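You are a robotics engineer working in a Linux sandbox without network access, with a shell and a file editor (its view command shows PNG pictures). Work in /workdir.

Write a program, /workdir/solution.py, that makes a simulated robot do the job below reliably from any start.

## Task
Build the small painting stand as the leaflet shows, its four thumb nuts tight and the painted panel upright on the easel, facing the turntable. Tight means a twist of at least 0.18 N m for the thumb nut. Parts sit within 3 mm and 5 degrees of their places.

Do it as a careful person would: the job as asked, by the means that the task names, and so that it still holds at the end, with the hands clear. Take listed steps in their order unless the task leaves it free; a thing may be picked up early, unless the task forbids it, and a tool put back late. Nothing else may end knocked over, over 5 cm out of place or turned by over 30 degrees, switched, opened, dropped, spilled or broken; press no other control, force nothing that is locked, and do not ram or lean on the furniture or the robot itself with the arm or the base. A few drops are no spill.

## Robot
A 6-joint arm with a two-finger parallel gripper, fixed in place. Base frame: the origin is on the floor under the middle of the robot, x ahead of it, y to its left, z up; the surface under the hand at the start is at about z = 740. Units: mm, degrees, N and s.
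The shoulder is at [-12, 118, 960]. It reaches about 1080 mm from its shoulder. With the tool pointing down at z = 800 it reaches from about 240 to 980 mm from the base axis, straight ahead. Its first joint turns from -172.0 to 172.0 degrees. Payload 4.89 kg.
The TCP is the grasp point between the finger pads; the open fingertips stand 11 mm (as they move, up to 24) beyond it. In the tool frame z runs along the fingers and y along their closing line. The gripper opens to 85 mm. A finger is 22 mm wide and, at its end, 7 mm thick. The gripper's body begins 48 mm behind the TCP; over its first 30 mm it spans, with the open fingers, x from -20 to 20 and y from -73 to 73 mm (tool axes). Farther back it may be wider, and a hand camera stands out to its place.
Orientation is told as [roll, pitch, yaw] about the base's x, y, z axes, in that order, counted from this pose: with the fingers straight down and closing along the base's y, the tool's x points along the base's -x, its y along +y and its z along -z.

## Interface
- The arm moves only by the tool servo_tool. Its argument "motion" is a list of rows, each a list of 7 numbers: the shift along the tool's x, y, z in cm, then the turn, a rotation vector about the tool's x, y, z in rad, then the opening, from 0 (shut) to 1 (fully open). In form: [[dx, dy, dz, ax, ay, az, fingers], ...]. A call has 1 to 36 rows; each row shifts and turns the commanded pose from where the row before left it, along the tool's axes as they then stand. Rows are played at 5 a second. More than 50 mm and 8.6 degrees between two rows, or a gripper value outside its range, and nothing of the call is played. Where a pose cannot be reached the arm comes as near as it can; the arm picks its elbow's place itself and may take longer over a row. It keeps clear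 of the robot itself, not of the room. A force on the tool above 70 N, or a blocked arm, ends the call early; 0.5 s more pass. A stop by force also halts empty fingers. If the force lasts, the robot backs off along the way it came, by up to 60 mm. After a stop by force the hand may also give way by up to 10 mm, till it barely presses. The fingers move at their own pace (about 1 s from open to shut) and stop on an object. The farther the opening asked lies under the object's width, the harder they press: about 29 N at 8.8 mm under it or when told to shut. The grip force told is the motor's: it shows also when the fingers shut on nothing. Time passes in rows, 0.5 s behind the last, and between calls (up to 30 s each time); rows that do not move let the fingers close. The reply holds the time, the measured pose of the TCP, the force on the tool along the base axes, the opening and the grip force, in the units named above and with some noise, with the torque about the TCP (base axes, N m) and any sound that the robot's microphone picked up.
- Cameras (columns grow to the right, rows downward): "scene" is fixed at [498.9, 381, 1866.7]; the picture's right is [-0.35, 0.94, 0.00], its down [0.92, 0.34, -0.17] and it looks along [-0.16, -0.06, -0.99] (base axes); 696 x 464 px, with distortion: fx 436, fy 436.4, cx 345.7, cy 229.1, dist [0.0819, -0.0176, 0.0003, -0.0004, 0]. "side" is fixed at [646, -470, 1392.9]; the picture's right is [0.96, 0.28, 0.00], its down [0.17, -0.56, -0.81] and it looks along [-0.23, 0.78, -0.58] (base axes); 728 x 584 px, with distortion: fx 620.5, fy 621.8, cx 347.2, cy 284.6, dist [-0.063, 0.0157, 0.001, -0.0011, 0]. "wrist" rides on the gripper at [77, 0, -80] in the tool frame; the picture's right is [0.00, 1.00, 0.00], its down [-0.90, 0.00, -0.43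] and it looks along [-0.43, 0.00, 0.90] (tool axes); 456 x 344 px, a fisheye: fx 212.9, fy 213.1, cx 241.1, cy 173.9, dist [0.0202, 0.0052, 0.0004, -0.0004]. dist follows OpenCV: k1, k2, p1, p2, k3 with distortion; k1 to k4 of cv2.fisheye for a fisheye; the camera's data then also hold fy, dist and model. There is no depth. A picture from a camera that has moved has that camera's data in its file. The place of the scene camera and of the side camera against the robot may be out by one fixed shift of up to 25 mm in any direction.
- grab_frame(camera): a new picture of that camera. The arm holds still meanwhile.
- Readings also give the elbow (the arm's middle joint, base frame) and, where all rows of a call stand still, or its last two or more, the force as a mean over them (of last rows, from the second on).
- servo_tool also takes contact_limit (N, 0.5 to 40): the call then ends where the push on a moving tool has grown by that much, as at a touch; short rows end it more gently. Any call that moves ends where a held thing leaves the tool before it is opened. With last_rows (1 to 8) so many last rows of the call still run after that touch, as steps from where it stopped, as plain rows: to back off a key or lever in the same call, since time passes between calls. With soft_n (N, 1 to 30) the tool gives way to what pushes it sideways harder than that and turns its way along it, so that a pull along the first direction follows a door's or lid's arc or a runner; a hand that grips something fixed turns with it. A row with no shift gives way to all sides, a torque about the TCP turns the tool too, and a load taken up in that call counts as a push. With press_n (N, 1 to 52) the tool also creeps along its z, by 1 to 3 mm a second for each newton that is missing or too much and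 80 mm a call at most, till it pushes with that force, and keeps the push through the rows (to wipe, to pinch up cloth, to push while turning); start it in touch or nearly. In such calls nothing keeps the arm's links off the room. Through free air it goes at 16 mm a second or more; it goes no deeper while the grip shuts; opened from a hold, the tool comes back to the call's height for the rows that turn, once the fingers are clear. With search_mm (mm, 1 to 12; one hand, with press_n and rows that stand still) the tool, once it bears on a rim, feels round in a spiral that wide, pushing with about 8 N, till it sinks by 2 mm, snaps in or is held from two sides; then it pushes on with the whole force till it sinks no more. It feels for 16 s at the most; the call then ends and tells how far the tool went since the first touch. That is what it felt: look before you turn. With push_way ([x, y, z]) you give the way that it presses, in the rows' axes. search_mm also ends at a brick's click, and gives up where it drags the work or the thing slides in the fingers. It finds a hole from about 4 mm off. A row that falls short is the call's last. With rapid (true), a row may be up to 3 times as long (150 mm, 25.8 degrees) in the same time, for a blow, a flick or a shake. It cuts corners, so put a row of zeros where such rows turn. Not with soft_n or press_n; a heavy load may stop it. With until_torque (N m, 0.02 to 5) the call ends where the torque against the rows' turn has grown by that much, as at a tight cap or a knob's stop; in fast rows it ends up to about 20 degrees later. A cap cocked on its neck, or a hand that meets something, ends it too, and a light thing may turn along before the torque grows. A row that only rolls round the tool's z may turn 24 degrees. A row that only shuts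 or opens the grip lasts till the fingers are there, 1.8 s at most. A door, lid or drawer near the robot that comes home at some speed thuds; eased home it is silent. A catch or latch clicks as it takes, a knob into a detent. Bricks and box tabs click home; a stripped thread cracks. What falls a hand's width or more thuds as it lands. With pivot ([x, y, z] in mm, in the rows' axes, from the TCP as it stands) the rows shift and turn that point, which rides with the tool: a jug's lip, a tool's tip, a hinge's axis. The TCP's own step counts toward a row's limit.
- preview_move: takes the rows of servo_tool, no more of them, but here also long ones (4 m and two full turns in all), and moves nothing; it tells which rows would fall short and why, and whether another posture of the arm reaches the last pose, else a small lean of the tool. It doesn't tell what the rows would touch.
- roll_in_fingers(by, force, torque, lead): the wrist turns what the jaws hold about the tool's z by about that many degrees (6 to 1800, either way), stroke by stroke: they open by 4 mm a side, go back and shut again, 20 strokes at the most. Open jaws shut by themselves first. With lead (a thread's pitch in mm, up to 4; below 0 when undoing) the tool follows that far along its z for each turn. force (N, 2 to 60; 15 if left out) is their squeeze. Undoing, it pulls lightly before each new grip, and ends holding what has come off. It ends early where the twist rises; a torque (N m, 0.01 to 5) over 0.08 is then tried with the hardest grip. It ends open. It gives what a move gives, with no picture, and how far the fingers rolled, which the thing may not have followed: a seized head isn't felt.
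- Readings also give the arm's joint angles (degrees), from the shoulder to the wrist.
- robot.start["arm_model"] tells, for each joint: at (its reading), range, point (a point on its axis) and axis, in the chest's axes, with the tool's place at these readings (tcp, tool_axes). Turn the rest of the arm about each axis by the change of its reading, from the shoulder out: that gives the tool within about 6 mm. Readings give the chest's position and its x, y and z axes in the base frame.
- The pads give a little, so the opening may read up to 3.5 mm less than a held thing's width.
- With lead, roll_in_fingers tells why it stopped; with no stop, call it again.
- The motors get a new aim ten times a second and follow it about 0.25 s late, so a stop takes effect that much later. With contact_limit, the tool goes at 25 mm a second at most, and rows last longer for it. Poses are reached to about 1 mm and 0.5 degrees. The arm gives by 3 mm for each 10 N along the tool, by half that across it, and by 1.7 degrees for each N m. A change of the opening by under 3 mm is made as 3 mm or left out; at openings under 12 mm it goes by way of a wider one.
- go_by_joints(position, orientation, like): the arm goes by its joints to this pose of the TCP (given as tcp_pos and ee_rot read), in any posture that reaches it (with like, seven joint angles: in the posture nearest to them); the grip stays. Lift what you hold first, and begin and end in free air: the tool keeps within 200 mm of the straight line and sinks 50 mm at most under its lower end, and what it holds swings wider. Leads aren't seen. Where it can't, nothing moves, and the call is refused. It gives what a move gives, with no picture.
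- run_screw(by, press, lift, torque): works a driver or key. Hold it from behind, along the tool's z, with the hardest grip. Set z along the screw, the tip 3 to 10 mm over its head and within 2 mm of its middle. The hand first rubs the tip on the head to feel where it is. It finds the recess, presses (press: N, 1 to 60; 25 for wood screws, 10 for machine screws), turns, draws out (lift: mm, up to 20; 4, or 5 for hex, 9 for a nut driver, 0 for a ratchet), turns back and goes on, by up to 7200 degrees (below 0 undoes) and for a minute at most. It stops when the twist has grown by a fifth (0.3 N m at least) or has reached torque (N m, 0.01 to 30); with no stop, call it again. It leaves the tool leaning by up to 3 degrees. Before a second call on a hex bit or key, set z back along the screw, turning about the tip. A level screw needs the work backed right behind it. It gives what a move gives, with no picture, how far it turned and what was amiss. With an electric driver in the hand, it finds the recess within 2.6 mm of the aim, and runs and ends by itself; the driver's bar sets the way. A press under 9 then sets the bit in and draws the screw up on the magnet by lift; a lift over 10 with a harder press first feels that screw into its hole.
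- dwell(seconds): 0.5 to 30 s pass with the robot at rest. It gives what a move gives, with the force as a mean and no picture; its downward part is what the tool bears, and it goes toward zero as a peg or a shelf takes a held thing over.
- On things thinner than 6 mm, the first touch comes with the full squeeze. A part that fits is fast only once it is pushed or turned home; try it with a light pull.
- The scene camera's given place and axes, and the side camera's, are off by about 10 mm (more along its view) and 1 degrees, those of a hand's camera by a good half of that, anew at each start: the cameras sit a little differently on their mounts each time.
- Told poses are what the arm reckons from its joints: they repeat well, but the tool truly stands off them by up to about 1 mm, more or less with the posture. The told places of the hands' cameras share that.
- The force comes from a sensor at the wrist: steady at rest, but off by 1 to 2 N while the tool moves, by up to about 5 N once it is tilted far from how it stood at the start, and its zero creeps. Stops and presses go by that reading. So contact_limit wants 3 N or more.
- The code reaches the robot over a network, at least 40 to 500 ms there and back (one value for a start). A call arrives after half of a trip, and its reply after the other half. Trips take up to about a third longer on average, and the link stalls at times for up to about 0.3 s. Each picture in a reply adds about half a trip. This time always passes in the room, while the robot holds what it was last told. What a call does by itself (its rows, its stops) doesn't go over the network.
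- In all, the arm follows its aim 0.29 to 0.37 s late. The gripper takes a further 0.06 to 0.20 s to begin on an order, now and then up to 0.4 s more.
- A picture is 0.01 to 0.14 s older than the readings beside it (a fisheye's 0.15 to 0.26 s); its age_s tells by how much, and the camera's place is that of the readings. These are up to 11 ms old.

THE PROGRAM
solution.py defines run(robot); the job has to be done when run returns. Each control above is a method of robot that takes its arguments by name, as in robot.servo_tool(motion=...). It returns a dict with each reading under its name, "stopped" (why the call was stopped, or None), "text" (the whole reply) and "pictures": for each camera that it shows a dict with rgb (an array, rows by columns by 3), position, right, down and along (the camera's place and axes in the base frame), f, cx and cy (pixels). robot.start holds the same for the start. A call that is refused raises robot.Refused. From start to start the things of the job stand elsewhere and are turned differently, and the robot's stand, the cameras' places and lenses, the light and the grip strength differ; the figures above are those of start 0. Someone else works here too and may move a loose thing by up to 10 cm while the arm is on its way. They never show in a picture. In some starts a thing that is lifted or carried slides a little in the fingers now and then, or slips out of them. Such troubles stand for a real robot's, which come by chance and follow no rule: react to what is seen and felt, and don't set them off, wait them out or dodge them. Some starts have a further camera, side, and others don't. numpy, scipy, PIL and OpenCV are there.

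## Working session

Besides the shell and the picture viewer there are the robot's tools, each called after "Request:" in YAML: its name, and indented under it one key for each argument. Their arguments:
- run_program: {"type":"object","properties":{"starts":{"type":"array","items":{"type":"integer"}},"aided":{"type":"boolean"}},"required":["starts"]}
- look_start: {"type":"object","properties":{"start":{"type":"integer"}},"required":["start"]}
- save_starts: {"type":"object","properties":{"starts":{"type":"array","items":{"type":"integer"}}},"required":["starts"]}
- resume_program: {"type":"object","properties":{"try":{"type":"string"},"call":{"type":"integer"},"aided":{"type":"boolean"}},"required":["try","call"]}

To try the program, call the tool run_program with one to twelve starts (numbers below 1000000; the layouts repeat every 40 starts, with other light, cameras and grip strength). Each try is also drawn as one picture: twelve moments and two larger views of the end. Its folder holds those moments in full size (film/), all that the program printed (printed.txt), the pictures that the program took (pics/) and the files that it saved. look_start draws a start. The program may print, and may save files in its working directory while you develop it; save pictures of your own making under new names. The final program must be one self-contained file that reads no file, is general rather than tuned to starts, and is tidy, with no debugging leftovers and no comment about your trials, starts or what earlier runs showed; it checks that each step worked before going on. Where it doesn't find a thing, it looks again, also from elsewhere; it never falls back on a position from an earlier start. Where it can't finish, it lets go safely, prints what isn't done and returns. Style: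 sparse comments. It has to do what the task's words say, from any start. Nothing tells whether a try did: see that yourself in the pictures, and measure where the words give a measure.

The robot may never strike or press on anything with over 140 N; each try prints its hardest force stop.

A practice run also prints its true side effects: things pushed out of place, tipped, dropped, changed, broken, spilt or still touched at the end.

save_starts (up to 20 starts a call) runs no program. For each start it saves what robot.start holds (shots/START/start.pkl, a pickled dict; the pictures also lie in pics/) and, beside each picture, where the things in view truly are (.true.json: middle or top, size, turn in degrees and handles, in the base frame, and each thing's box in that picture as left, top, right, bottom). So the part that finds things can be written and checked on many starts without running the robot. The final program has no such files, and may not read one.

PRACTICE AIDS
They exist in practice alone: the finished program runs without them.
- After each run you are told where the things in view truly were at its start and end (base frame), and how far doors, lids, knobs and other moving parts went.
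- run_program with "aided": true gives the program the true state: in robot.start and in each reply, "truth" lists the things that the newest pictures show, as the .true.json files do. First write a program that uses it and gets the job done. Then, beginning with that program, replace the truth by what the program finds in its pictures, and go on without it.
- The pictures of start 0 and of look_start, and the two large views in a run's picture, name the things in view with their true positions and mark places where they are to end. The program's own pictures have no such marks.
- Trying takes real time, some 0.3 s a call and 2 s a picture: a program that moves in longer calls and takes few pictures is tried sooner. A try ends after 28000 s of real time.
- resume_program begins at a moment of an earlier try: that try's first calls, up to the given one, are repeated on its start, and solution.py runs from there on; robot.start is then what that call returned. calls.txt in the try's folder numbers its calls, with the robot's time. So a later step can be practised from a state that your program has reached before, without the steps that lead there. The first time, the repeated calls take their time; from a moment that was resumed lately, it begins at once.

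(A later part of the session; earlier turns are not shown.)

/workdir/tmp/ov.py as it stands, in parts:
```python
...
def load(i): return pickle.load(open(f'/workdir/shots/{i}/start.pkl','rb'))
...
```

View /workdir/tmp/a.png

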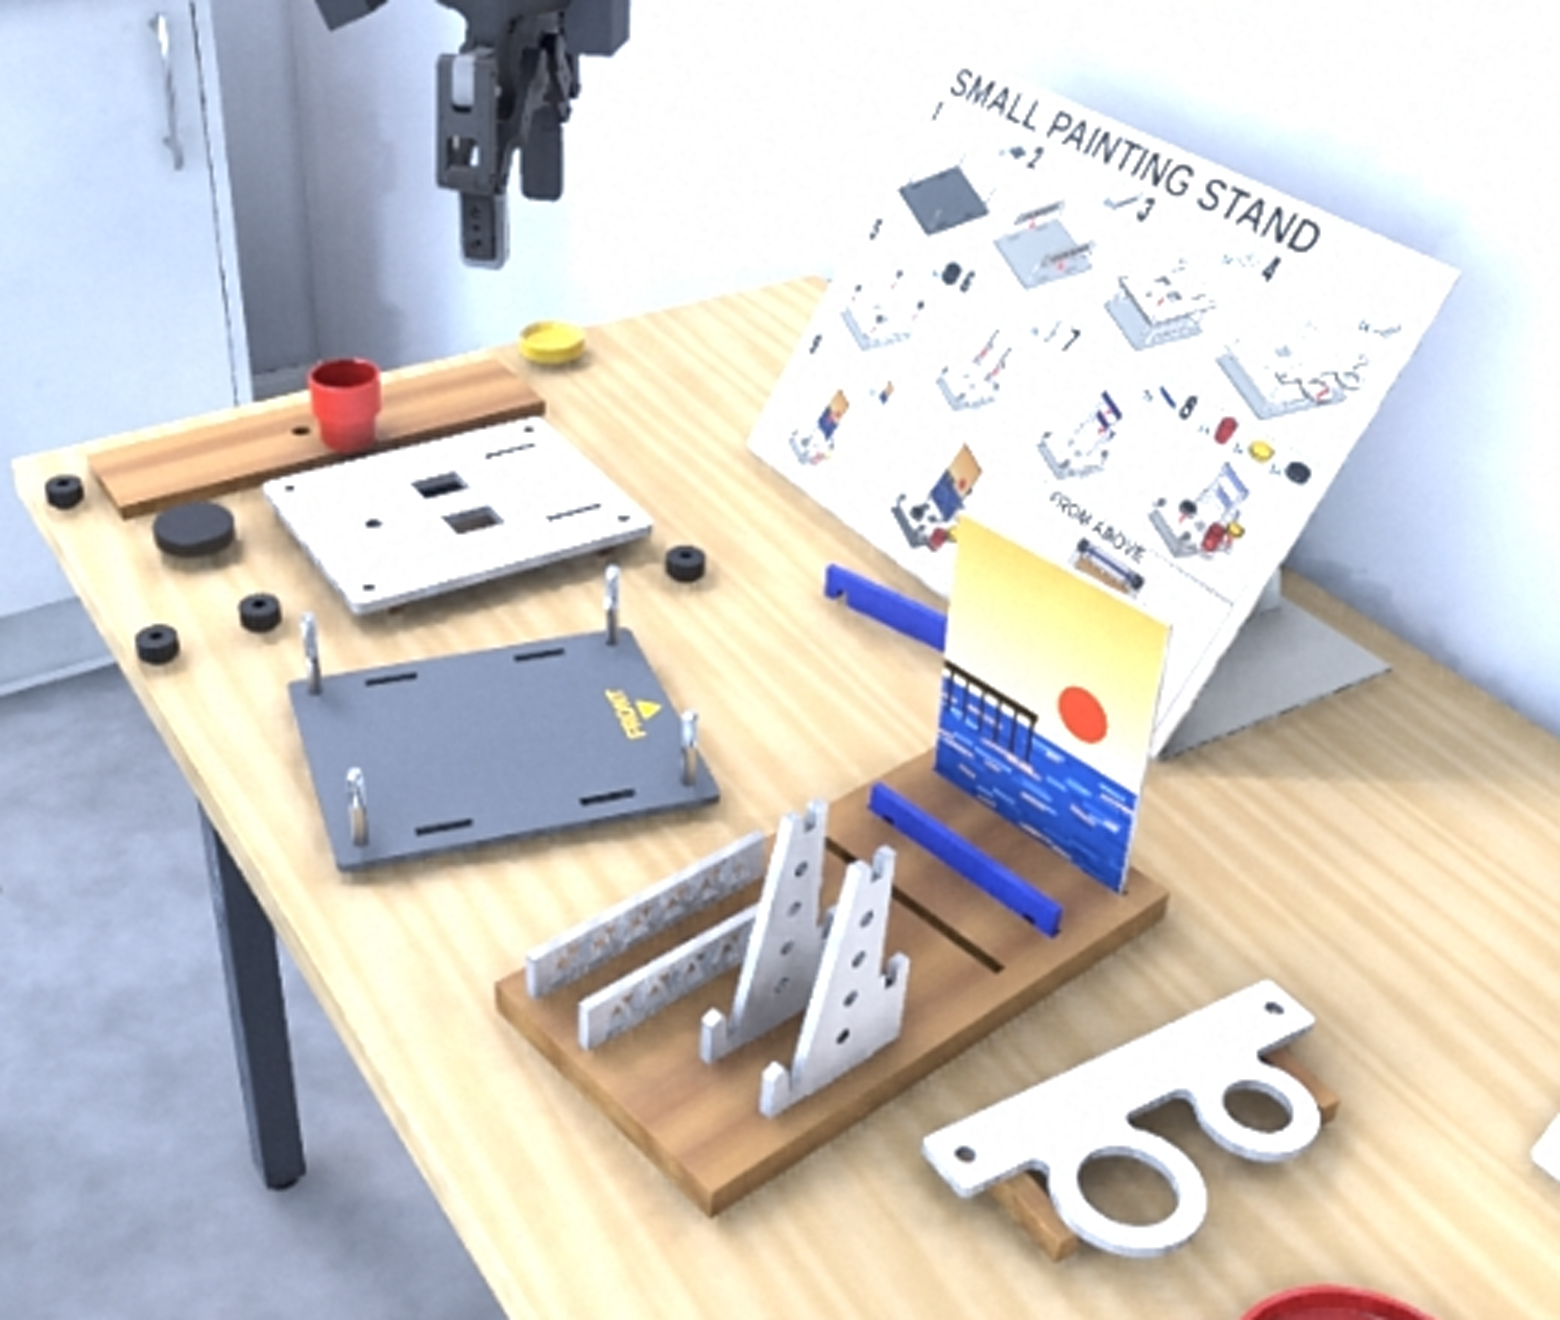

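View /workdir/tmp/ov0.png

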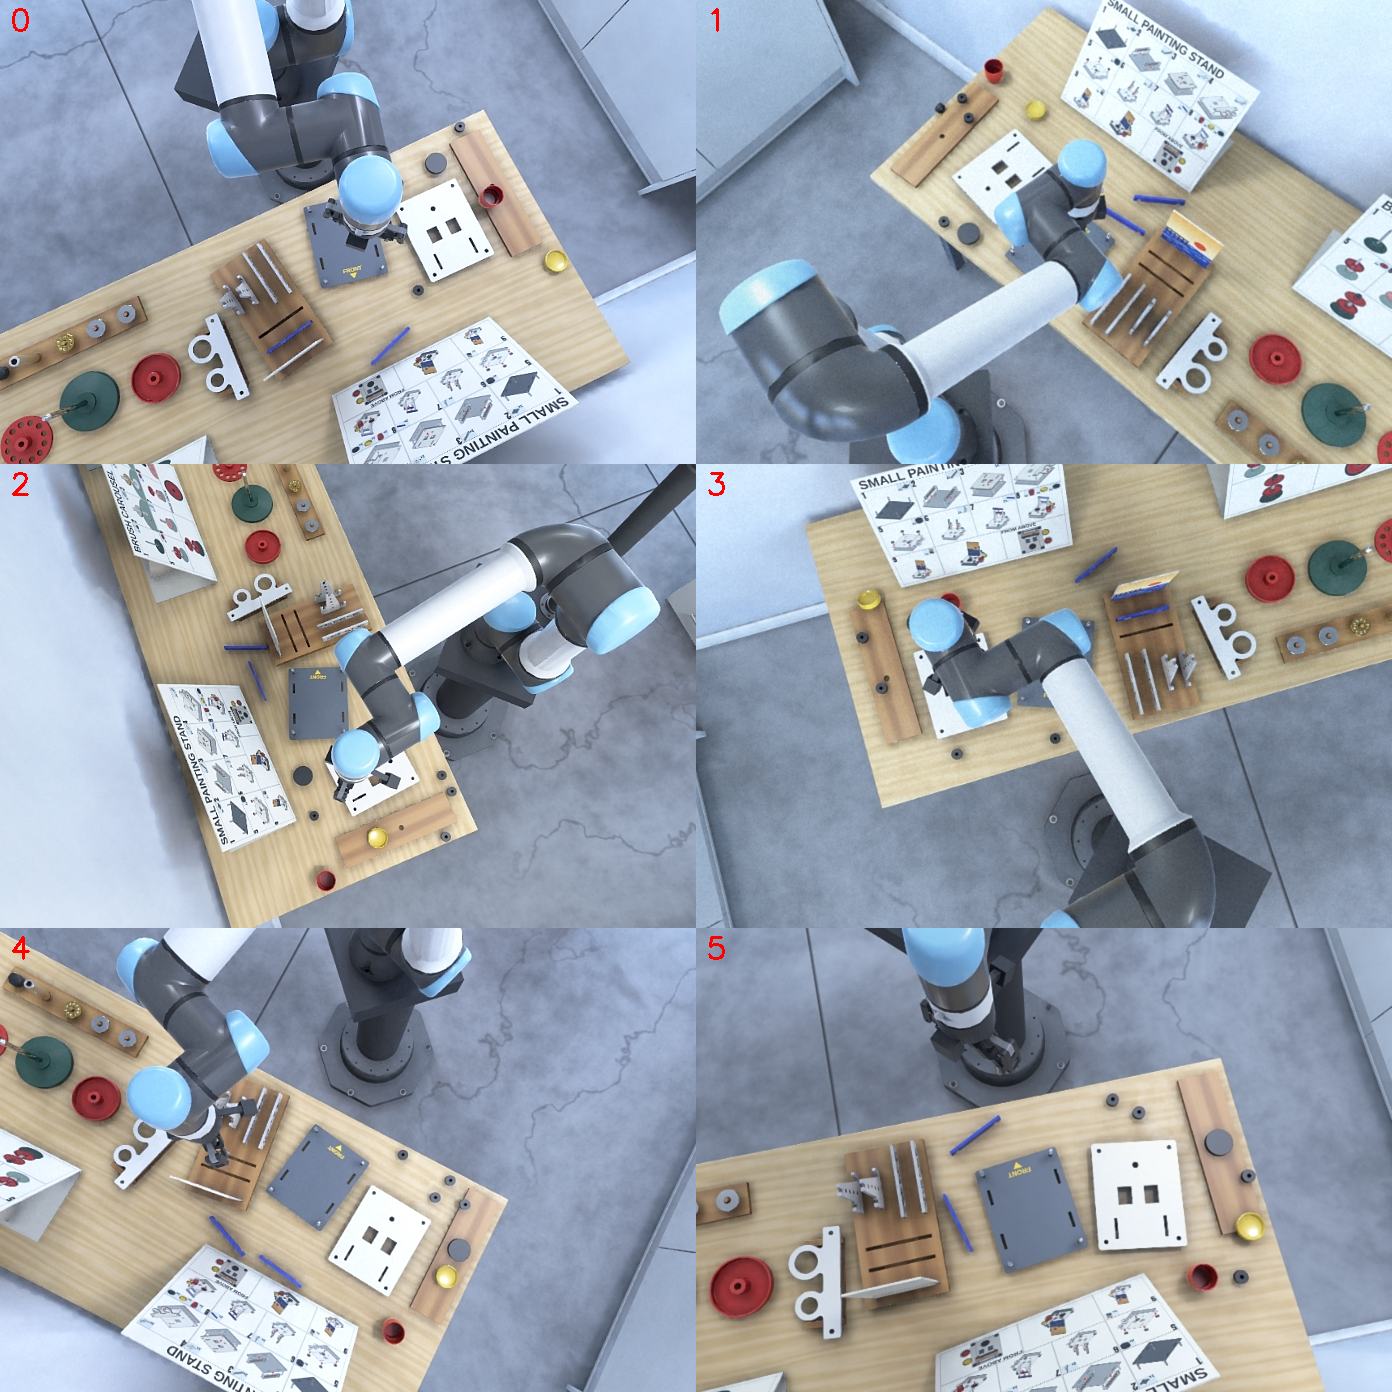

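View /workdir/tmp/ov6.png

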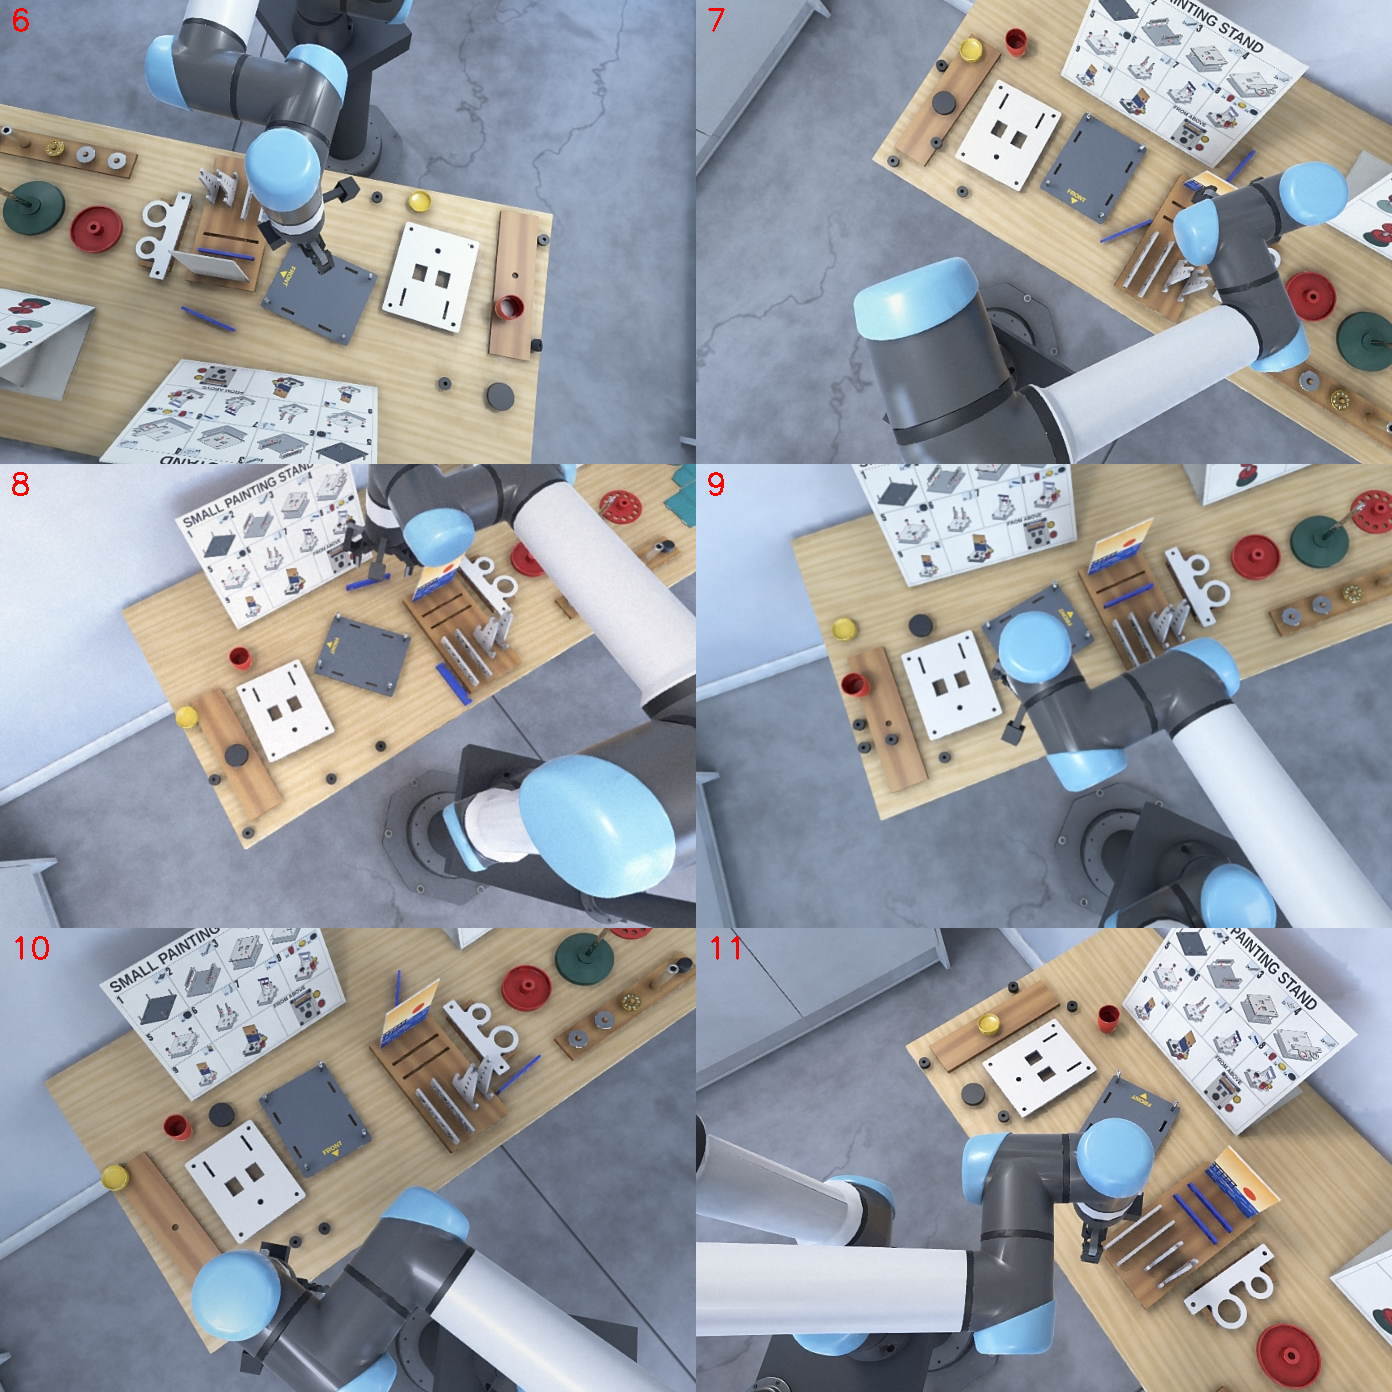

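View /workdir/tmp/ov12.png

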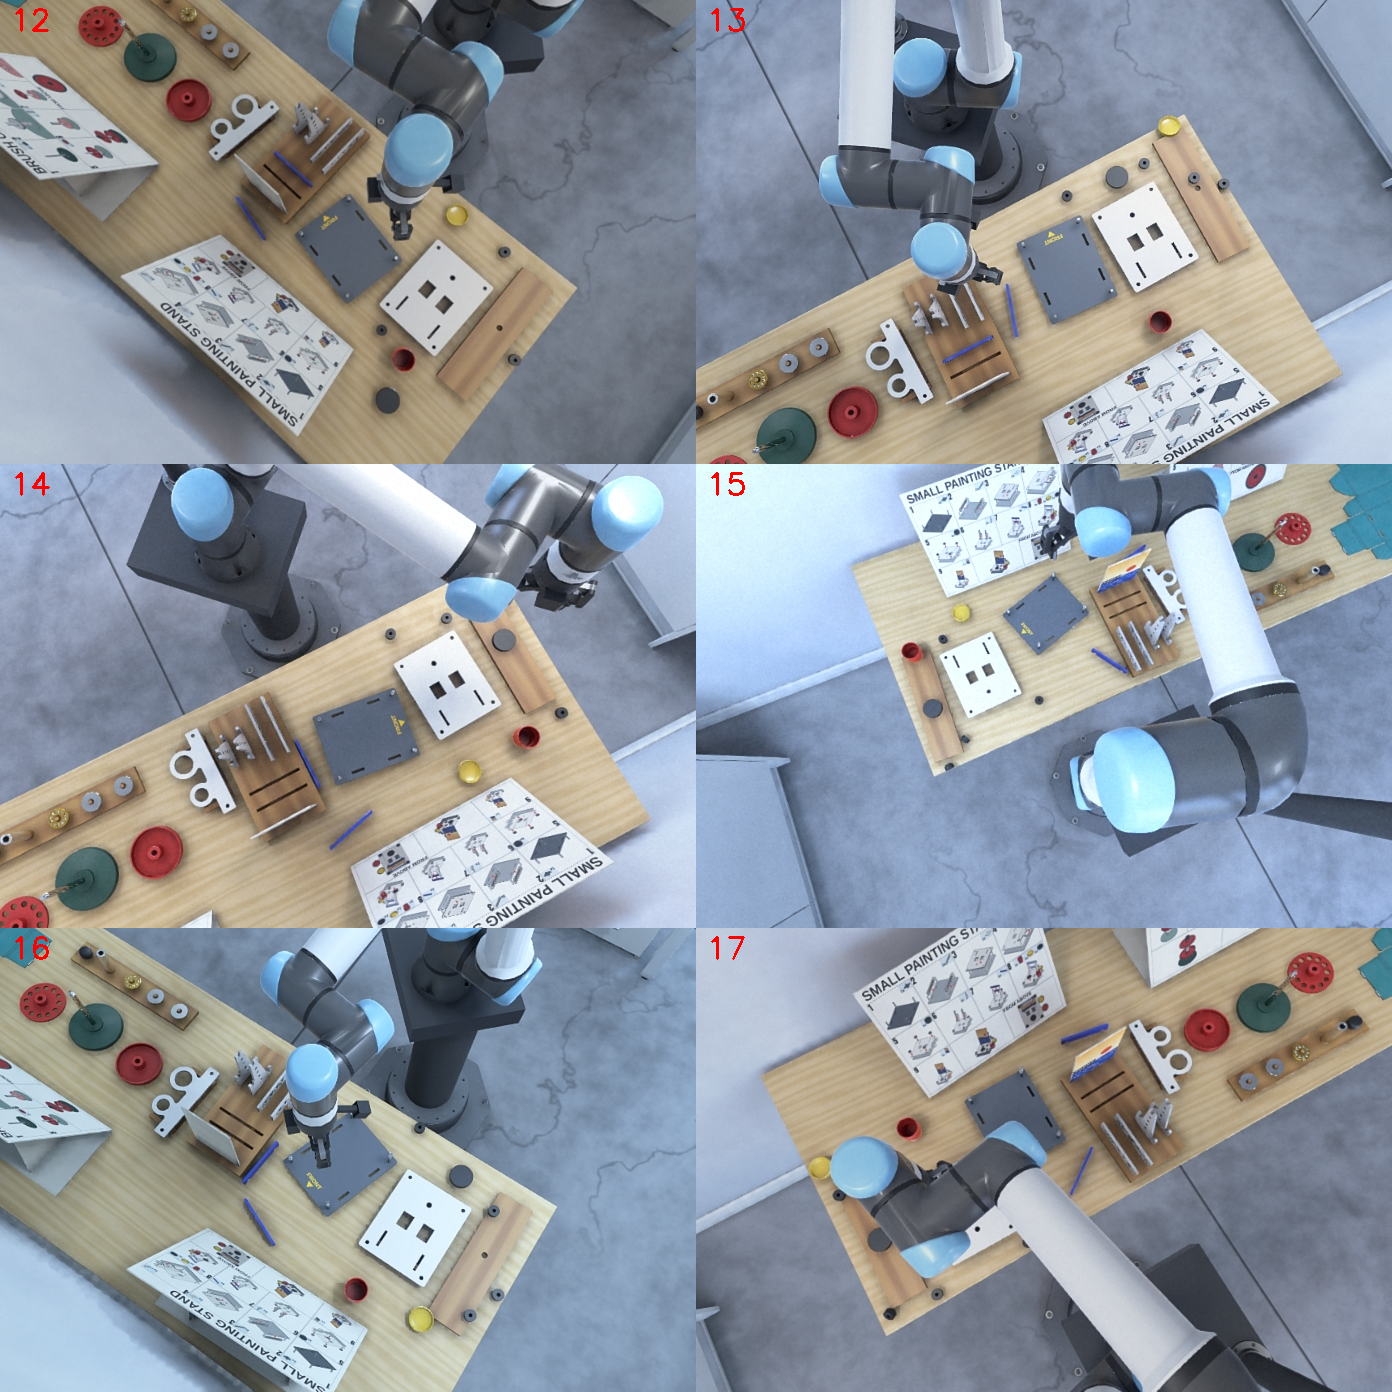

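```bash
cd /workdir; cat > tmp/tr.py <<'E'
import json,glob
def truth(i):
    T={}
    for f in sorted(glob.glob(f'/workdir/shots/{i}/pics/*.true.json')):
        for t in json.load(open(f))['things']:
            T[(t['name'],tuple(t['centre']))]=t
    return list(T.values())
if __name__=='__main__':
  for i in range(40):
    T=truth(i)
    o=[]
    for n in ['steel base plate','deck plate','ring arm','truss rib','easel cheek','cross bar','painted panel']:
        for t in T:
            if t['name']==n: o.append(f"{n.split()[-1][:4]}{tuple(int(x) for x in t['centre'])}{int(t['yaw'])}"+(f"t{t['tilt']}" if t['tilt'] else ''))
    print(i,len(T),' '.join(o).replace(', ',','))
  print(set((t['name'],tuple(t['size'])) for i in range(40) for t in truth(i)))
E
python3 tmp/tr.py
```

```text
0 16 plat(374,311,772)123 plat(272,532,758)-46 arm(750,117,757)-45 rib(499,173,768)-36 rib(532,150,768)-36 chee(568,131,812)-36 chee(600,108,812)-36 bar(579,497,751)-28 bar(639,264,762)-36 pane(665,301,834)-36t3
1 16 plat(348,407,772)132 plat(233,607,758)-53 arm(627,117,757)-47 rib(448,267,768)-45 rib(476,238,768)-45 chee(508,214,812)-45 chee(537,186,812)-45 bar(602,509,751)169 bar(506,463,751)140 pane(632,366,834)-45t3
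2 16 plat(436,350,772)25 plat(220,471,758)-40 arm(745,118,757)-38 rib(448,125,768)-45 rib(476,97,768)-45 chee(508,73,812)-45 chee(537,45,812)-45 bar(625,361,751)138 bar(699,283,751)24 pane(632,225,834)-45t3
3 16 plat(348,415,772)-65 plat(195,585,758)-45 arm(600,99,757)-37 rib(389,233,768)-48 rib(415,203,768)-48 chee(447,178,812)-48 chee(473,148,812)-48 bar(598,442,751)158 bar(544,292,762)-48 pane(578,323,834)-48t3
4 16 plat(368,485,772)-53 plat(268,676,758)-48 arm(757,285,757)-59 rib(439,322,768)-37 rib(471,298,768)-37 chee(506,279,812)-37 chee(538,254,812)-37 bar(618,557,751)-66 bar(519,676,751)127 pane(608,446,834)-37t3
5 16 plat(485,447,772)-39 plat(347,609,758)-54 arm(821,183,757)-51 rib(554,231,768)-45 rib(582,203,768)-45 chee(614,179,812)-45 chee(643,151,812)-45 bar(585,342,751)-120 bar(421,272,751)-19 pane(738,331,834)-45t3
6 16 plat(409,537,772)32 plat(184,645,758)-50 arm(645,225,757)-46 rib(392,283,768)-43 rib(422,256,768)-43 chee(455,233,812)-43 chee(484,206,812)-43 bar(644,457,751)-56 bar(542,356,762)-43 pane(573,390,834)-43t3
7 16 plat(583,30,772)-90 plat(543,237,758)-87 arm(568,-403,757)-94 rib(454,-169,768)-90 rib(455,-209,768)-90 chee(461,-249,812)-90 chee(461,-289,812)-90 bar(747,-255,751)170 bar(495,-110,751)145 pane(655,-229,834)-90t3
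8 16 plat(342,418,772)175 plat(153,571,758)-50 arm(630,134,757)-43 rib(371,178,768)-45 rib(399,150,768)-45 chee(431,126,812)-45 chee(459,97,812)-45 bar(319,178,743)-134t90 bar(551,450,751)121 pane(555,277,834)-45t3
9 16 plat(415,501,772)56 plat(225,631,758)-45 arm(683,199,757)-42 rib(459,296,768)-42 rib(489,269,768)-42 chee(523,247,812)-42 chee(553,221,812)-42 bar(580,342,762)-42 bar(320,346,751)139 pane(637,406,834)-42t3
10 16 plat(475,457,772)-49 plat(315,577,758)-44 arm(743,112,757)-45 rib(518,196,768)-45 rib(547,168,768)-45 chee(579,144,812)-45 chee(607,115,812)-45 bar(794,323,751)5 bar(650,30,751)141 pane(703,295,834)-45t3
11 16 plat(477,480,772)159 plat(260,595,758)-45 arm(735,167,757)-47 rib(516,255,768)-44 rib(545,227,768)-44 chee(578,204,812)-44 chee(607,176,812)-44 bar(639,297,762)-44 bar(667,326,762)-44 pane(698,359,834)-44t3
12 16 plat(386,545,772)33 plat(191,676,758)-47 arm(639,209,757)-53 rib(380,311,768)-47 rib(407,281,768)-47 chee(438,256,812)-47 chee(466,226,812)-47 bar(505,344,762)-47 bar(616,456,751)-60 pane(568,402,834)-47t3
13 16 plat(344,406,772)-49 plat(218,559,758)-44 arm(674,93,757)-43 rib(462,206,768)-46 rib(490,177,768)-46 chee(522,152,812)-46 chee(549,123,812)-46 bar(587,242,762)-46 bar(474,311,751)-152 pane(649,301,834)-46t3
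14 16 plat(372,439,772)-142 plat(198,585,758)-42 arm(578,100,757)-44 rib(412,231,768)-45 rib(441,203,768)-45 chee(473,179,812)-45 chee(501,151,812)-45 bar(474,329,751)-135 bar(584,470,751)148 pane(597,331,834)-45t3
15 16 plat(595,41,772)-163 plat(496,298,758)-88 arm(504,-346,757)-86 rib(385,-133,768)-90 rib(386,-173,768)-90 chee(392,-213,812)-90 chee(392,-253,812)-90 bar(380,-71,751)31 bar(658,-276,751)102 pane(586,-192,834)-90t3
16 16 plat(396,411,772)117 plat(260,595,758)-45 arm(745,173,757)-47 rib(483,231,768)-45 rib(511,203,768)-45 chee(544,179,812)-45 chee(572,151,812)-45 bar(578,378,751)-139 bar(601,516,751)-68 pane(667,331,834)-45t3
17 16 plat(621,-6,772)-90 plat(492,194,758)-91 arm(588,-413,757)-93 rib(431,-184,768)-87 rib(433,-224,768)-87 chee(441,-263,812)-87 chee(444,-303,812)-87 bar(729,-267,751)-100 bar(432,-83,751)-54 pane(635,-233,834)-87t3
18 16 plat(406,494,772)-27 plat(263,662,758)-43 arm(723,223,757)-40 rib(535,341,768)-44 rib(564,313,768)-44 chee(597,289,812)-44 chee(625,262,812)-44 bar(617,566,751)-68 bar(686,410,762)-44 pane(718,443,834)-44t3
19 16 plat(371,476,772)125 plat(244,664,758)-48 arm(673,193,757)-39 rib(489,311,768)-44 rib(518,283,768)-44 chee(551,260,812)-44 chee(580,232,812)-44 bar(448,342,751)55 bar(572,530,751)103 pane(672,413,834)-44t3
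20 16 plat(448,405,772)36 plat(321,608,758)-45 arm(773,124,757)-50 rib(538,210,768)-40 rib(569,184,768)-40 chee(604,163,812)-40 chee(635,138,812)-40 bar(805,320,751)-40 bar(706,472,751)-66 pane(713,326,834)-40t3
21 16 plat(506,508,772)69 plat(296,631,758)-45 arm(781,196,757)-43 rib(513,261,768)-44 rib(542,233,768)-44 chee(575,210,812)-44 chee(604,182,812)-44 bar(707,397,751)-44 bar(663,331,762)-44 pane(695,364,834)-44t3
22 16 plat(731,80,772)-92 plat(753,284,758)-89 arm(751,-357,757)-92 rib(657,-138,768)-89 rib(658,-178,768)-89 chee(664,-218,812)-89 chee(665,-258,812)-89 bar(931,-132,751)99 bar(823,-43,751)174 pane(859,-196,834)-89t3
23 16 plat(588,539,772)48 plat(318,579,758)-40 arm(773,149,757)-43 rib(599,274,768)-43 rib(629,247,768)-43 chee(662,224,812)-43 chee(691,197,812)-43 bar(535,394,751)126 bar(445,287,751)-14 pane(779,381,834)-43t3
24 16 plat(435,416,772)-46 plat(303,563,758)-49 arm(728,78,757)-43 rib(512,177,768)-46 rib(539,148,768)-46 chee(571,124,812)-46 chee(599,95,812)-46 bar(636,213,762)-46 bar(620,359,751)79 pane(698,272,834)-46t3
25 16 plat(458,381,772)-47 plat(294,500,758)-46 arm(732,41,757)-46 rib(521,122,768)-45 rib(549,94,768)-45 chee(581,70,812)-45 chee(610,41,812)-45 bar(347,159,751)-23 bar(610,286,751)28 pane(705,221,834)-45t3
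26 16 plat(588,432,772)-102 plat(402,595,758)-45 arm(841,123,757)-50 rib(634,234,768)-47 rib(662,205,768)-47 chee(693,180,812)-47 chee(721,151,812)-47 bar(759,269,762)-47 bar(807,469,751)148 pane(822,327,834)-47t3
27 16 plat(427,461,772)129 plat(225,631,758)-45 arm(743,243,757)-51 rib(439,242,768)-45 rib(468,214,768)-45 chee(500,189,812)-45 chee(528,161,812)-45 bar(563,280,762)-45 bar(614,496,751)-46 pane(624,341,834)-45t3
28 16 plat(368,419,772)-43 plat(240,567,758)-48 arm(685,108,757)-46 rib(417,209,768)-50 rib(442,178,768)-50 chee(473,151,812)-50 chee(498,120,812)-50 bar(594,126,751)-135 bar(551,443,751)-40 pane(610,291,834)-50t3
29 16 plat(392,368,772)-38 plat(225,489,758)-45 arm(653,12,757)-36 rib(453,122,768)-45 rib(481,94,768)-45 chee(514,70,812)-45 chee(542,42,812)-45 bar(552,299,751)47 bar(694,256,751)-50 pane(636,222,834)-45t3
30 16 plat(416,341,772)135 plat(250,503,758)-43 arm(600,-34,757)-44 rib(454,156,768)-50 rib(480,126,768)-50 chee(510,99,812)-50 chee(536,69,812)-50 bar(580,185,762)-50 bar(577,395,751)-41 pane(646,241,834)-50t3
31 16 plat(416,372,772)-44 plat(310,545,758)-46 arm(750,120,757)-45 rib(498,239,768)-54 rib(521,206,768)-54 chee(549,177,812)-54 chee(573,145,812)-54 bar(693,423,751)-26 bar(597,375,751)-116 pane(696,307,834)-54t3
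32 16 plat(499,460,772)-40 plat(361,644,758)-44 arm(837,207,757)-46 rib(589,267,768)-45 rib(617,238,768)-45 chee(650,214,812)-45 chee(678,186,812)-45 bar(704,427,751)-136 bar(694,557,751)152 pane(773,366,834)-45t3
33 16 plat(410,424,772)118 plat(239,565,758)-48 arm(690,102,757)-44 rib(435,200,768)-49 rib(462,170,768)-49 chee(493,144,812)-49 chee(519,114,812)-49 bar(313,265,751)152 bar(719,295,751)-65 pane(626,287,834)-49t3
34 16 plat(313,381,772)8 plat(195,606,758)-47 arm(669,177,757)-41 rib(413,241,768)-46 rib(441,212,768)-46 chee(473,188,812)-46 chee(501,159,812)-46 bar(640,373,751)-49 bar(565,306,762)-46 pane(598,338,834)-46t3
35 16 plat(508,484,772)30 plat(253,569,758)-44 arm(692,121,757)-51 rib(489,225,768)-46 rib(517,196,768)-46 chee(549,172,812)-46 chee(577,143,812)-46 bar(764,337,751)-93 bar(416,349,751)-47 pane(675,322,834)-46t3
36 16 plat(397,442,772)-42 plat(227,544,758)-46 arm(659,89,757)-50 rib(448,196,768)-45 rib(476,168,768)-45 chee(508,144,812)-45 chee(537,115,812)-45 bar(445,232,751)-133 bar(356,210,751)-138 pane(632,295,834)-45t3
37 16 plat(447,488,772)-40 plat(312,652,758)-43 arm(786,238,757)-56 rib(515,304,768)-46 rib(543,275,768)-46 chee(575,251,812)-46 chee(603,222,812)-46 bar(715,514,751)-40 bar(823,417,751)113 pane(701,401,834)-46t3
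38 16 plat(406,395,772)-47 plat(257,536,758)-49 arm(713,61,757)-49 rib(483,161,768)-45 rib(511,132,768)-45 chee(544,108,812)-45 chee(572,80,812)-45 bar(596,354,751)-160 bar(741,272,751)145 pane(667,260,834)-45t3
39 16 plat(503,568,772)128 plat(260,666,758)-45 arm(708,217,757)-41 rib(479,293,768)-43 rib(508,265,768)-43 chee(542,242,812)-43 chee(571,215,812)-43 bar(569,457,751)47 bar(387,356,751)38 pane(660,398,834)-43t3
{('deck plate', (170.0, 210.0, 8.0)), ('truss rib', (6.0, 144.0, 31.0)), ('small turntable', (54.0, 54.0, 20.0)), ('painted panel', (127.0, 4.0, 178.0)), ('easel cheek', (6.0, 80.0, 132.0)), ('rinse cup', (50.0, 50.0, 52.0)), ('cross bar', (124.0, 6.0, 22.0)), ('steel base plate', (170.0, 210.0, 64.0)), ('palette dish', (52.0, 52.0, 19.0)), ('thumb nut', (26.0, 26.0, 16.0)), ('ring arm', (94.0, 204.0, 6.0))}
```

```bash
cd /workdir; mkdir -p src; cat > src/base0.py <<'E'
import numpy as np, cv2, json, pickle
from scipy.spatial.transform import Rotation as Rot
R0=np.diag([-1.,1,-1])
def eul2R(e): return Rot.from_euler('xyz',e,degrees=True).as_matrix()@R0
def R2eul(R): return Rot.from_matrix(R@R0.T).as_euler('xyz',degrees=True)
def Rz(a): return Rot.from_euler('z',a,degrees=True).as_matrix()
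def Ry(a): return Rot.from_euler('y',a,degrees=True).as_matrix()
def Rx(a): return Rot.from_euler('x',a,degrees=True).as_matrix()
def down(yaw,pitch=0): return Rz(yaw)@Ry(pitch)@R0
class Arm:
    def __init__(s,robot):
        s.r=robot; s.upd(robot.start); s.g=min(1,robot.start['gripper_width']/85); s.n=0
    def upd(s,o):
        s.o=o; s.p=np.array(o['tcp_pos']); s.R=eul2R(o['ee_rot']); return o
    def rows(s,p,R,g=None,v=45,w=8,p0=None,R0_=None):
        p0=s.p if p0 is None else p0; Ra=s.R if R0_ is None else R0_
        g=s.g if g is None else g
        d=np.array(p)-p0; rv=Rot.from_matrix(Ra.T@R).as_rotvec()
        n=max(1,int(np.ceil(max(np.linalg.norm(d)/v,np.degrees(np.linalg.norm(rv))/w))))
        out=[]
        for i in range(n):
            Ri=Ra@Rot.from_rotvec(rv*i/n).as_matrix()
            out.append([*(Ri.T@d/n/10),*(rv/n),g])
        return [[float(x) for x in r] for r in out]
    def go(s,p,R=None,g=None,v=45,w=8,**k):
        R=s.R if R is None else R
        rows=s.rows(p,R,g,v,w)
        if g is not None: s.g=g
        for i in range(0,len(rows),36):
            o=s.upd(s.r.servo_tool(motion=rows[i:i+36],**k))
            if o['stopped']: print('stopped',o['stopped']); break
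        return o
    def pic(s,cam='wrist',name=None):
        o=s.r.grab_frame(camera=cam)
        P=o['pictures'][cam]
        if name:
            pickle.dump({'pic':P,'o':{k:v for k,v in o.items() if k!='pictures'}},open(name+'.pkl','wb'))
        return P
CAMP=np.array([77,0,-80.]); CAMA=np.array([-.432,0,.902])
def campose(c,target,yaw=None):
    """tool pose with the camera at c looking at target"""
    d=np.array(target,float)-c; d/=np.linalg.norm(d)
    if yaw is None: yaw=np.degrees(np.arctan2(d[1],d[0]))
    el=np.degrees(np.arccos(-d[2]))
    R=down(yaw,-(el-25.6))
    return c-R@CAMP,R
E
cat src/base0.py > solution.py; cat >> solution.py <<'E'
def run(robot):
    a=Arm(robot)
    print(robot.start.get('truth'))
    S=robot.start['pictures']['scene']
    o=a.go([420,420,1080],down(45))
    print(o['text']); print(o.keys(), o['pictures'].keys())
    a.pic('wrist','w0'); a.pic('scene','s0')
    o=a.go([480,520,1050],down(45,-20))
    print(o['text'])
    a.pic('wrist','w1')
    o=a.go([450,600,1050],down(45,-20))
    a.pic('wrist','w2')
    print(robot.preview_move(motion=[[0,0,-5,0,0,0,1]]))
E
```

```text
(no output)
```

Request:
run_program:
  starts: [0]
  aided: true

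```text
start 0: the program ran to its end; ended at 8 s after 8 calls; force stops 0; side effects: none; picture: runs/003_start0/film.png
truly, at the start (base frame, mm): steel base plate middle [374.0, 311.0, 772.0], turned 123.0 degrees; truss rib middle [499.0, 173.0, 768.0], turned -36.0 degrees; truss rib middle [532.0, 150.0, 768.0], turned -36.0 degrees; deck plate middle [272.0, 532.0, 758.0], turned -46.0 degrees; ring arm middle [750.0, 117.0, 757.0], turned -45.0 degrees; easel cheek middle [568.0, 131.0, 812.0], turned -36.0 degrees; easel cheek middle [600.0, 108.0, 812.0], turned -36.0 degrees; cross bar middle [579.0, 497.0, 751.0], turned -28.0 degrees; cross bar middle [639.0, 264.0, 762.0], turned -36.0 degrees; small turntable middle [114.0, 464.0, 750.0], turned 26.0 degrees; rinse cup middle [163.0, 612.0, 778.0], turned 38.0 degrees; palette dish middle [255.0, 809.0, 749.0], turned 57.0 degrees; painted panel middle [665.0, 301.0, 834.0], turned -36.0 degrees; thumb nut middle [0.0, 492.0, 748.0], turned 96.0 degrees; thumb nut middle [148.0, 341.0, 748.0], turned -49.0 degrees; thumb nut middle [433.0, 520.0, 748.0], turned -143.0 degrees
truly, at the end (base frame, mm): steel base plate middle [374.0, 311.0, 772.0], turned 123.0 degrees; truss rib middle [499.0, 173.0, 768.0], turned -36.0 degrees; truss rib middle [532.0, 150.0, 768.0], turned -36.0 degrees; deck plate middle [272.0, 532.0, 758.0], turned -46.0 degrees; ring arm middle [750.0, 117.0, 757.0], turned -45.0 degrees; easel cheek middle [568.0, 131.0, 812.0], turned -36.0 degrees; easel cheek middle [600.0, 108.0, 812.0], turned -36.0 degrees; cross bar middle [579.0, 497.0, 751.0], turned -28.0 degrees; cross bar middle [639.0, 264.0, 762.0], turned -36.0 degrees; small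 turntable middle [114.0, 464.0, 750.0], turned 26.0 degrees; rinse cup middle [163.0, 612.0, 778.0], turned 38.0 degrees; palette dish middle [255.0, 809.0, 749.0], turned 57.0 degrees; painted panel middle [665.0, 301.0, 834.0], turned -36.0 degrees; thumb nut middle [0.0, 492.0, 748.0], turned 96.0 degrees; thumb nut middle [148.0, 341.0, 748.0], turned -49.0 degrees; thumb nut middle [433.0, 520.0, 748.0], turned -143.0 degrees
w a turn about the tool's z of: [180.0, -170.0]
chest position: [0.0, 0.0, 960.1]
chest axes: [[1.0, 0.0, 0.0], [0.0, 1.0, 0.0], [0.0, 0.0, 1.0]]
{'stopped': None, 'text': 'every row is in reach', 'every row is in reach': '', 'truth': [{'name': 'steel base plate', 'centre': [374.0, 311.0, 772.0], 'size': [170.0, 210.0, 64.0], 'yaw': 123.0, 'tilt': 0, 'foot_top_z': [740.0, 804.0]}, {'name': 'truss rib', 'centre': [499.0, 173.0, 768.0], 'size': [6.0, 144.0, 31.0], 'yaw': -36.0, 'tilt': 0, 'foot_top_z': [753.0, 784.0]}, {'name': 'truss rib', 'centre': [532.0, 150.0, 768.0], 'size': [6.0, 144.0, 31.0], 'yaw': -36.0, 'tilt': 0, 'foot_top_z': [753.0, 784.0]}, {'name': 'deck plate', 'centre': [272.0, 532.0, 758.0], 'size': [170.0, 210.0, 8.0], 'yaw': -46.0, 'tilt': 0, 'foot_top_z': [754.0, 762.0]}, {'name': 'ring arm', 'centre': [750.0, 117.0, 757.0], 'size': [94.0, 204.0, 6.0], 'yaw': -45.0, 'tilt': 0, 'foot_top_z': [754.0, 760.0]}, {'name': 'easel cheek', 'centre': [568.0, 131.0, 812.0], 'size': [6.0, 80.0, 132.0], 'yaw': -36.0, 'tilt': 0, 'foot_top_z': [746.0, 878.0]}, {'name': 'easel cheek', 'centre': [600.0, 108.0, 812.0], 'size': [6.0, 80.0, 132.0], 'yaw': -36.0, 'tilt': 0, 'foot_top_z': [746.0, 878.0]}, {'name': 'cross bar', 'centre': [579.0, 497.0, 751.0], 'size': [124.0, 6.0, 22.0], 'yaw': -28.0, 'tilt': 0, 'foot_top_z': [740.0, 762.0]}, {'name':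 'cross bar', 'centre': [639.0, 264.0, 762.0], 'size': [124.0, 6.0, 22.0], 'yaw': -36.0, 'tilt': 0, 'foot_top_z': [751.0, 773.0]}, {'name': 'small turntable', 'centre': [114.0, 464.0, 750.0], 'size': [54.0, 54.0, 20.0], 'yaw': 26.0, 'tilt': 0, 'foot_top_z': [740.0, 760.0]}, {'name': 'rinse cup', 'centre': [163.0, 612.0, 778.0], 'size': [50.0, 50.0, 52.0], 'yaw': 38.0, 'tilt': 0, 'foot_top_z': [752.0, 804.0]}, {'name': 'palette dish', 'centre': [255.0, 809.0, 749.0], 'size': [52.0, 52.0, 19.0], 'yaw': 57.0, 'tilt': 0, 'foot_top_z': [740.0, 759.0]}, {'name': 'painted panel', 'centre': [665.0, 301.0, 834.0], 'size': [127.0, 4.0, 178.0], 'yaw': -36.0, 'tilt': 3, 'foot_top_z': [745.0, 923.0]}, {'name': 'thumb nut', 'centre': [0.0, 492.0, 748.0], 'size': [26.0, 26.0, 16.0], 'yaw': 96.0, 'tilt': 0, 'foot_top_z': [740.0, 756.0]}, {'name': 'thumb nut', 'centre': [148.0, 341.0, 748.0], 'size': [26.0, 26.0, 16.0], 'yaw': -49.0, 'tilt': 0, 'foot_top_z': [740.0, 756.0]}, {'name': 'thumb nut', 'centre': [433.0, 520.0, 748.0], 'size': [26.0, 26.0, 16.0], 'yaw': -143.0, 'tilt': 0, 'foot_top_z': [740.0, 756.0]}], 'pictures': {}}
```

```bash
cd /workdir; ls -R runs/003_start0; cut -c1-400 runs/003_start0/printed.txt; cat runs/003_start0/calls.txt | cut -c1-200; ls
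```

```text
runs/003_start0:
calls.txt
film
film.png
pics
printed.txt
s0.pkl
solution.py
w0.pkl
w1.pkl
w2.pkl

runs/003_start0/film:
00_0s.png
01_0s.png
02_0s.png
03_3s.png
04_3s.png
05_3s.png
06_3s.png
07_3s.png
08_3s.png
09_8s.png
10_8s.png
11_8s.png

runs/003_start0/pics:
000_scene.json
000_scene.png
000_side.json
000_side.png
000_wrist.json
000_wrist.png
002_wrist.json
002_wrist.png
003_scene.json
003_scene.png
005_wrist.json
005_wrist.png
007_wrist.json
007_wrist.png
[{'name': 'steel base plate', 'centre': [374.0, 311.0, 772.0], 'size': [170.0, 210.0, 64.0], 'yaw': 123.0, 'tilt': 0, 'foot_top_z': [740.0, 804.0]}, {'name': 'truss rib', 'centre': [499.0, 173.0, 768.0], 'size': [6.0, 144.0, 31.0], 'yaw': -36.0, 'tilt': 0, 'foot_top_z': [753.0, 784.0]}, {'name': 'truss rib', 'centre': [532.0, 150.0, 768.0], 'size': [6.0, 144.0, 31.0], 'yaw': -36.0, 'tilt': 0, 'foo
time: 2.1
tcp_pos: [419.9, 419.5, 1079.7]
ee_rot: [-0.3, 0.0, 45.3]
wrist_force: [0.1, -0.1, 0.3]
wrist_torque: [0.01, 0.0, -0.02]
gripper_width: 85.1
finger_force: 0.1
joint angles: [35.5, 6.6, 0.0, 92.3, 98.9, 90.3, -9.8]
elbow: [95.9, 34.0, 1381.9]
joints allow a turn about the tool's z of: [180.0, -160.0]
chest position: [0.0, 0.0, 960.1]
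chest axes: [[1.0, 0.0, 0.0], [0.0, 1.0, 0.0], [0.0, 0.0, 1.0]]
dict_keys(['stopped', 'text', 'time', 'tcp_pos', 'ee_rot', 'wrist_force', 'wrist_torque', 'gripper_width', 'finger_force', 'joint angles', 'elbow', "joints allow a turn about the tool's z of", 'chest position', 'chest axes', 'truth', 'pictures']) dict_keys([])
time: 4.9
tcp_pos: [479.8, 520.2, 1050.0]
ee_rot: [0.2, -19.9, 44.6]
wrist_force: [0.2, -0.3, 1.0]
wrist_torque: [0.01, 0.04, 0.05]
gripper_width: 85.1
finger_force: 0.1
joint angles: [38.7, 14.5, 0.0, 94.6, 128.9, 87.8, -5.5]
elbow: [138.0, 72.2, 1372.1]
joints allow a turn about the tool's z of: [180.0, -170.0]
chest position: [0.0, 0.0, 960.1]
chest axes: [[1.0, 0.0, 0.0], [0.0, 1.0, 0.0], [0.0, 0.0, 1.0]]
{'stopped': None, 'text': 'every row is in reach', 'every row is in reach': '', 'truth': [{'name': 'steel base plate', 'centre': [374.0, 311.0, 772.0], 'size': [170.0, 210.0, 64.0], 'yaw': 123.0, 'tilt': 0, 'foot_top_z': [740.0, 804.0]}, {'name': 'truss rib', 'centre': [499.0, 173.0, 768.0], 'size': [6.0, 144.0, 31.0], 'yaw': -36.0, 'tilt': 0, 'foot_top_z': [753.0, 784.0]}, {'name': 'truss rib', '
1 2.1 s servo_tool
2 2.5 s grab_frame
3 3.0 s grab_frame
4 4.9 s servo_tool
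5 5.2 s grab_frame
6 6.8 s servo_tool
7 7.1 s grab_frame
8 7.6 s preview_move
pics
runs
shots
solution.py
src
start0
tmp
```

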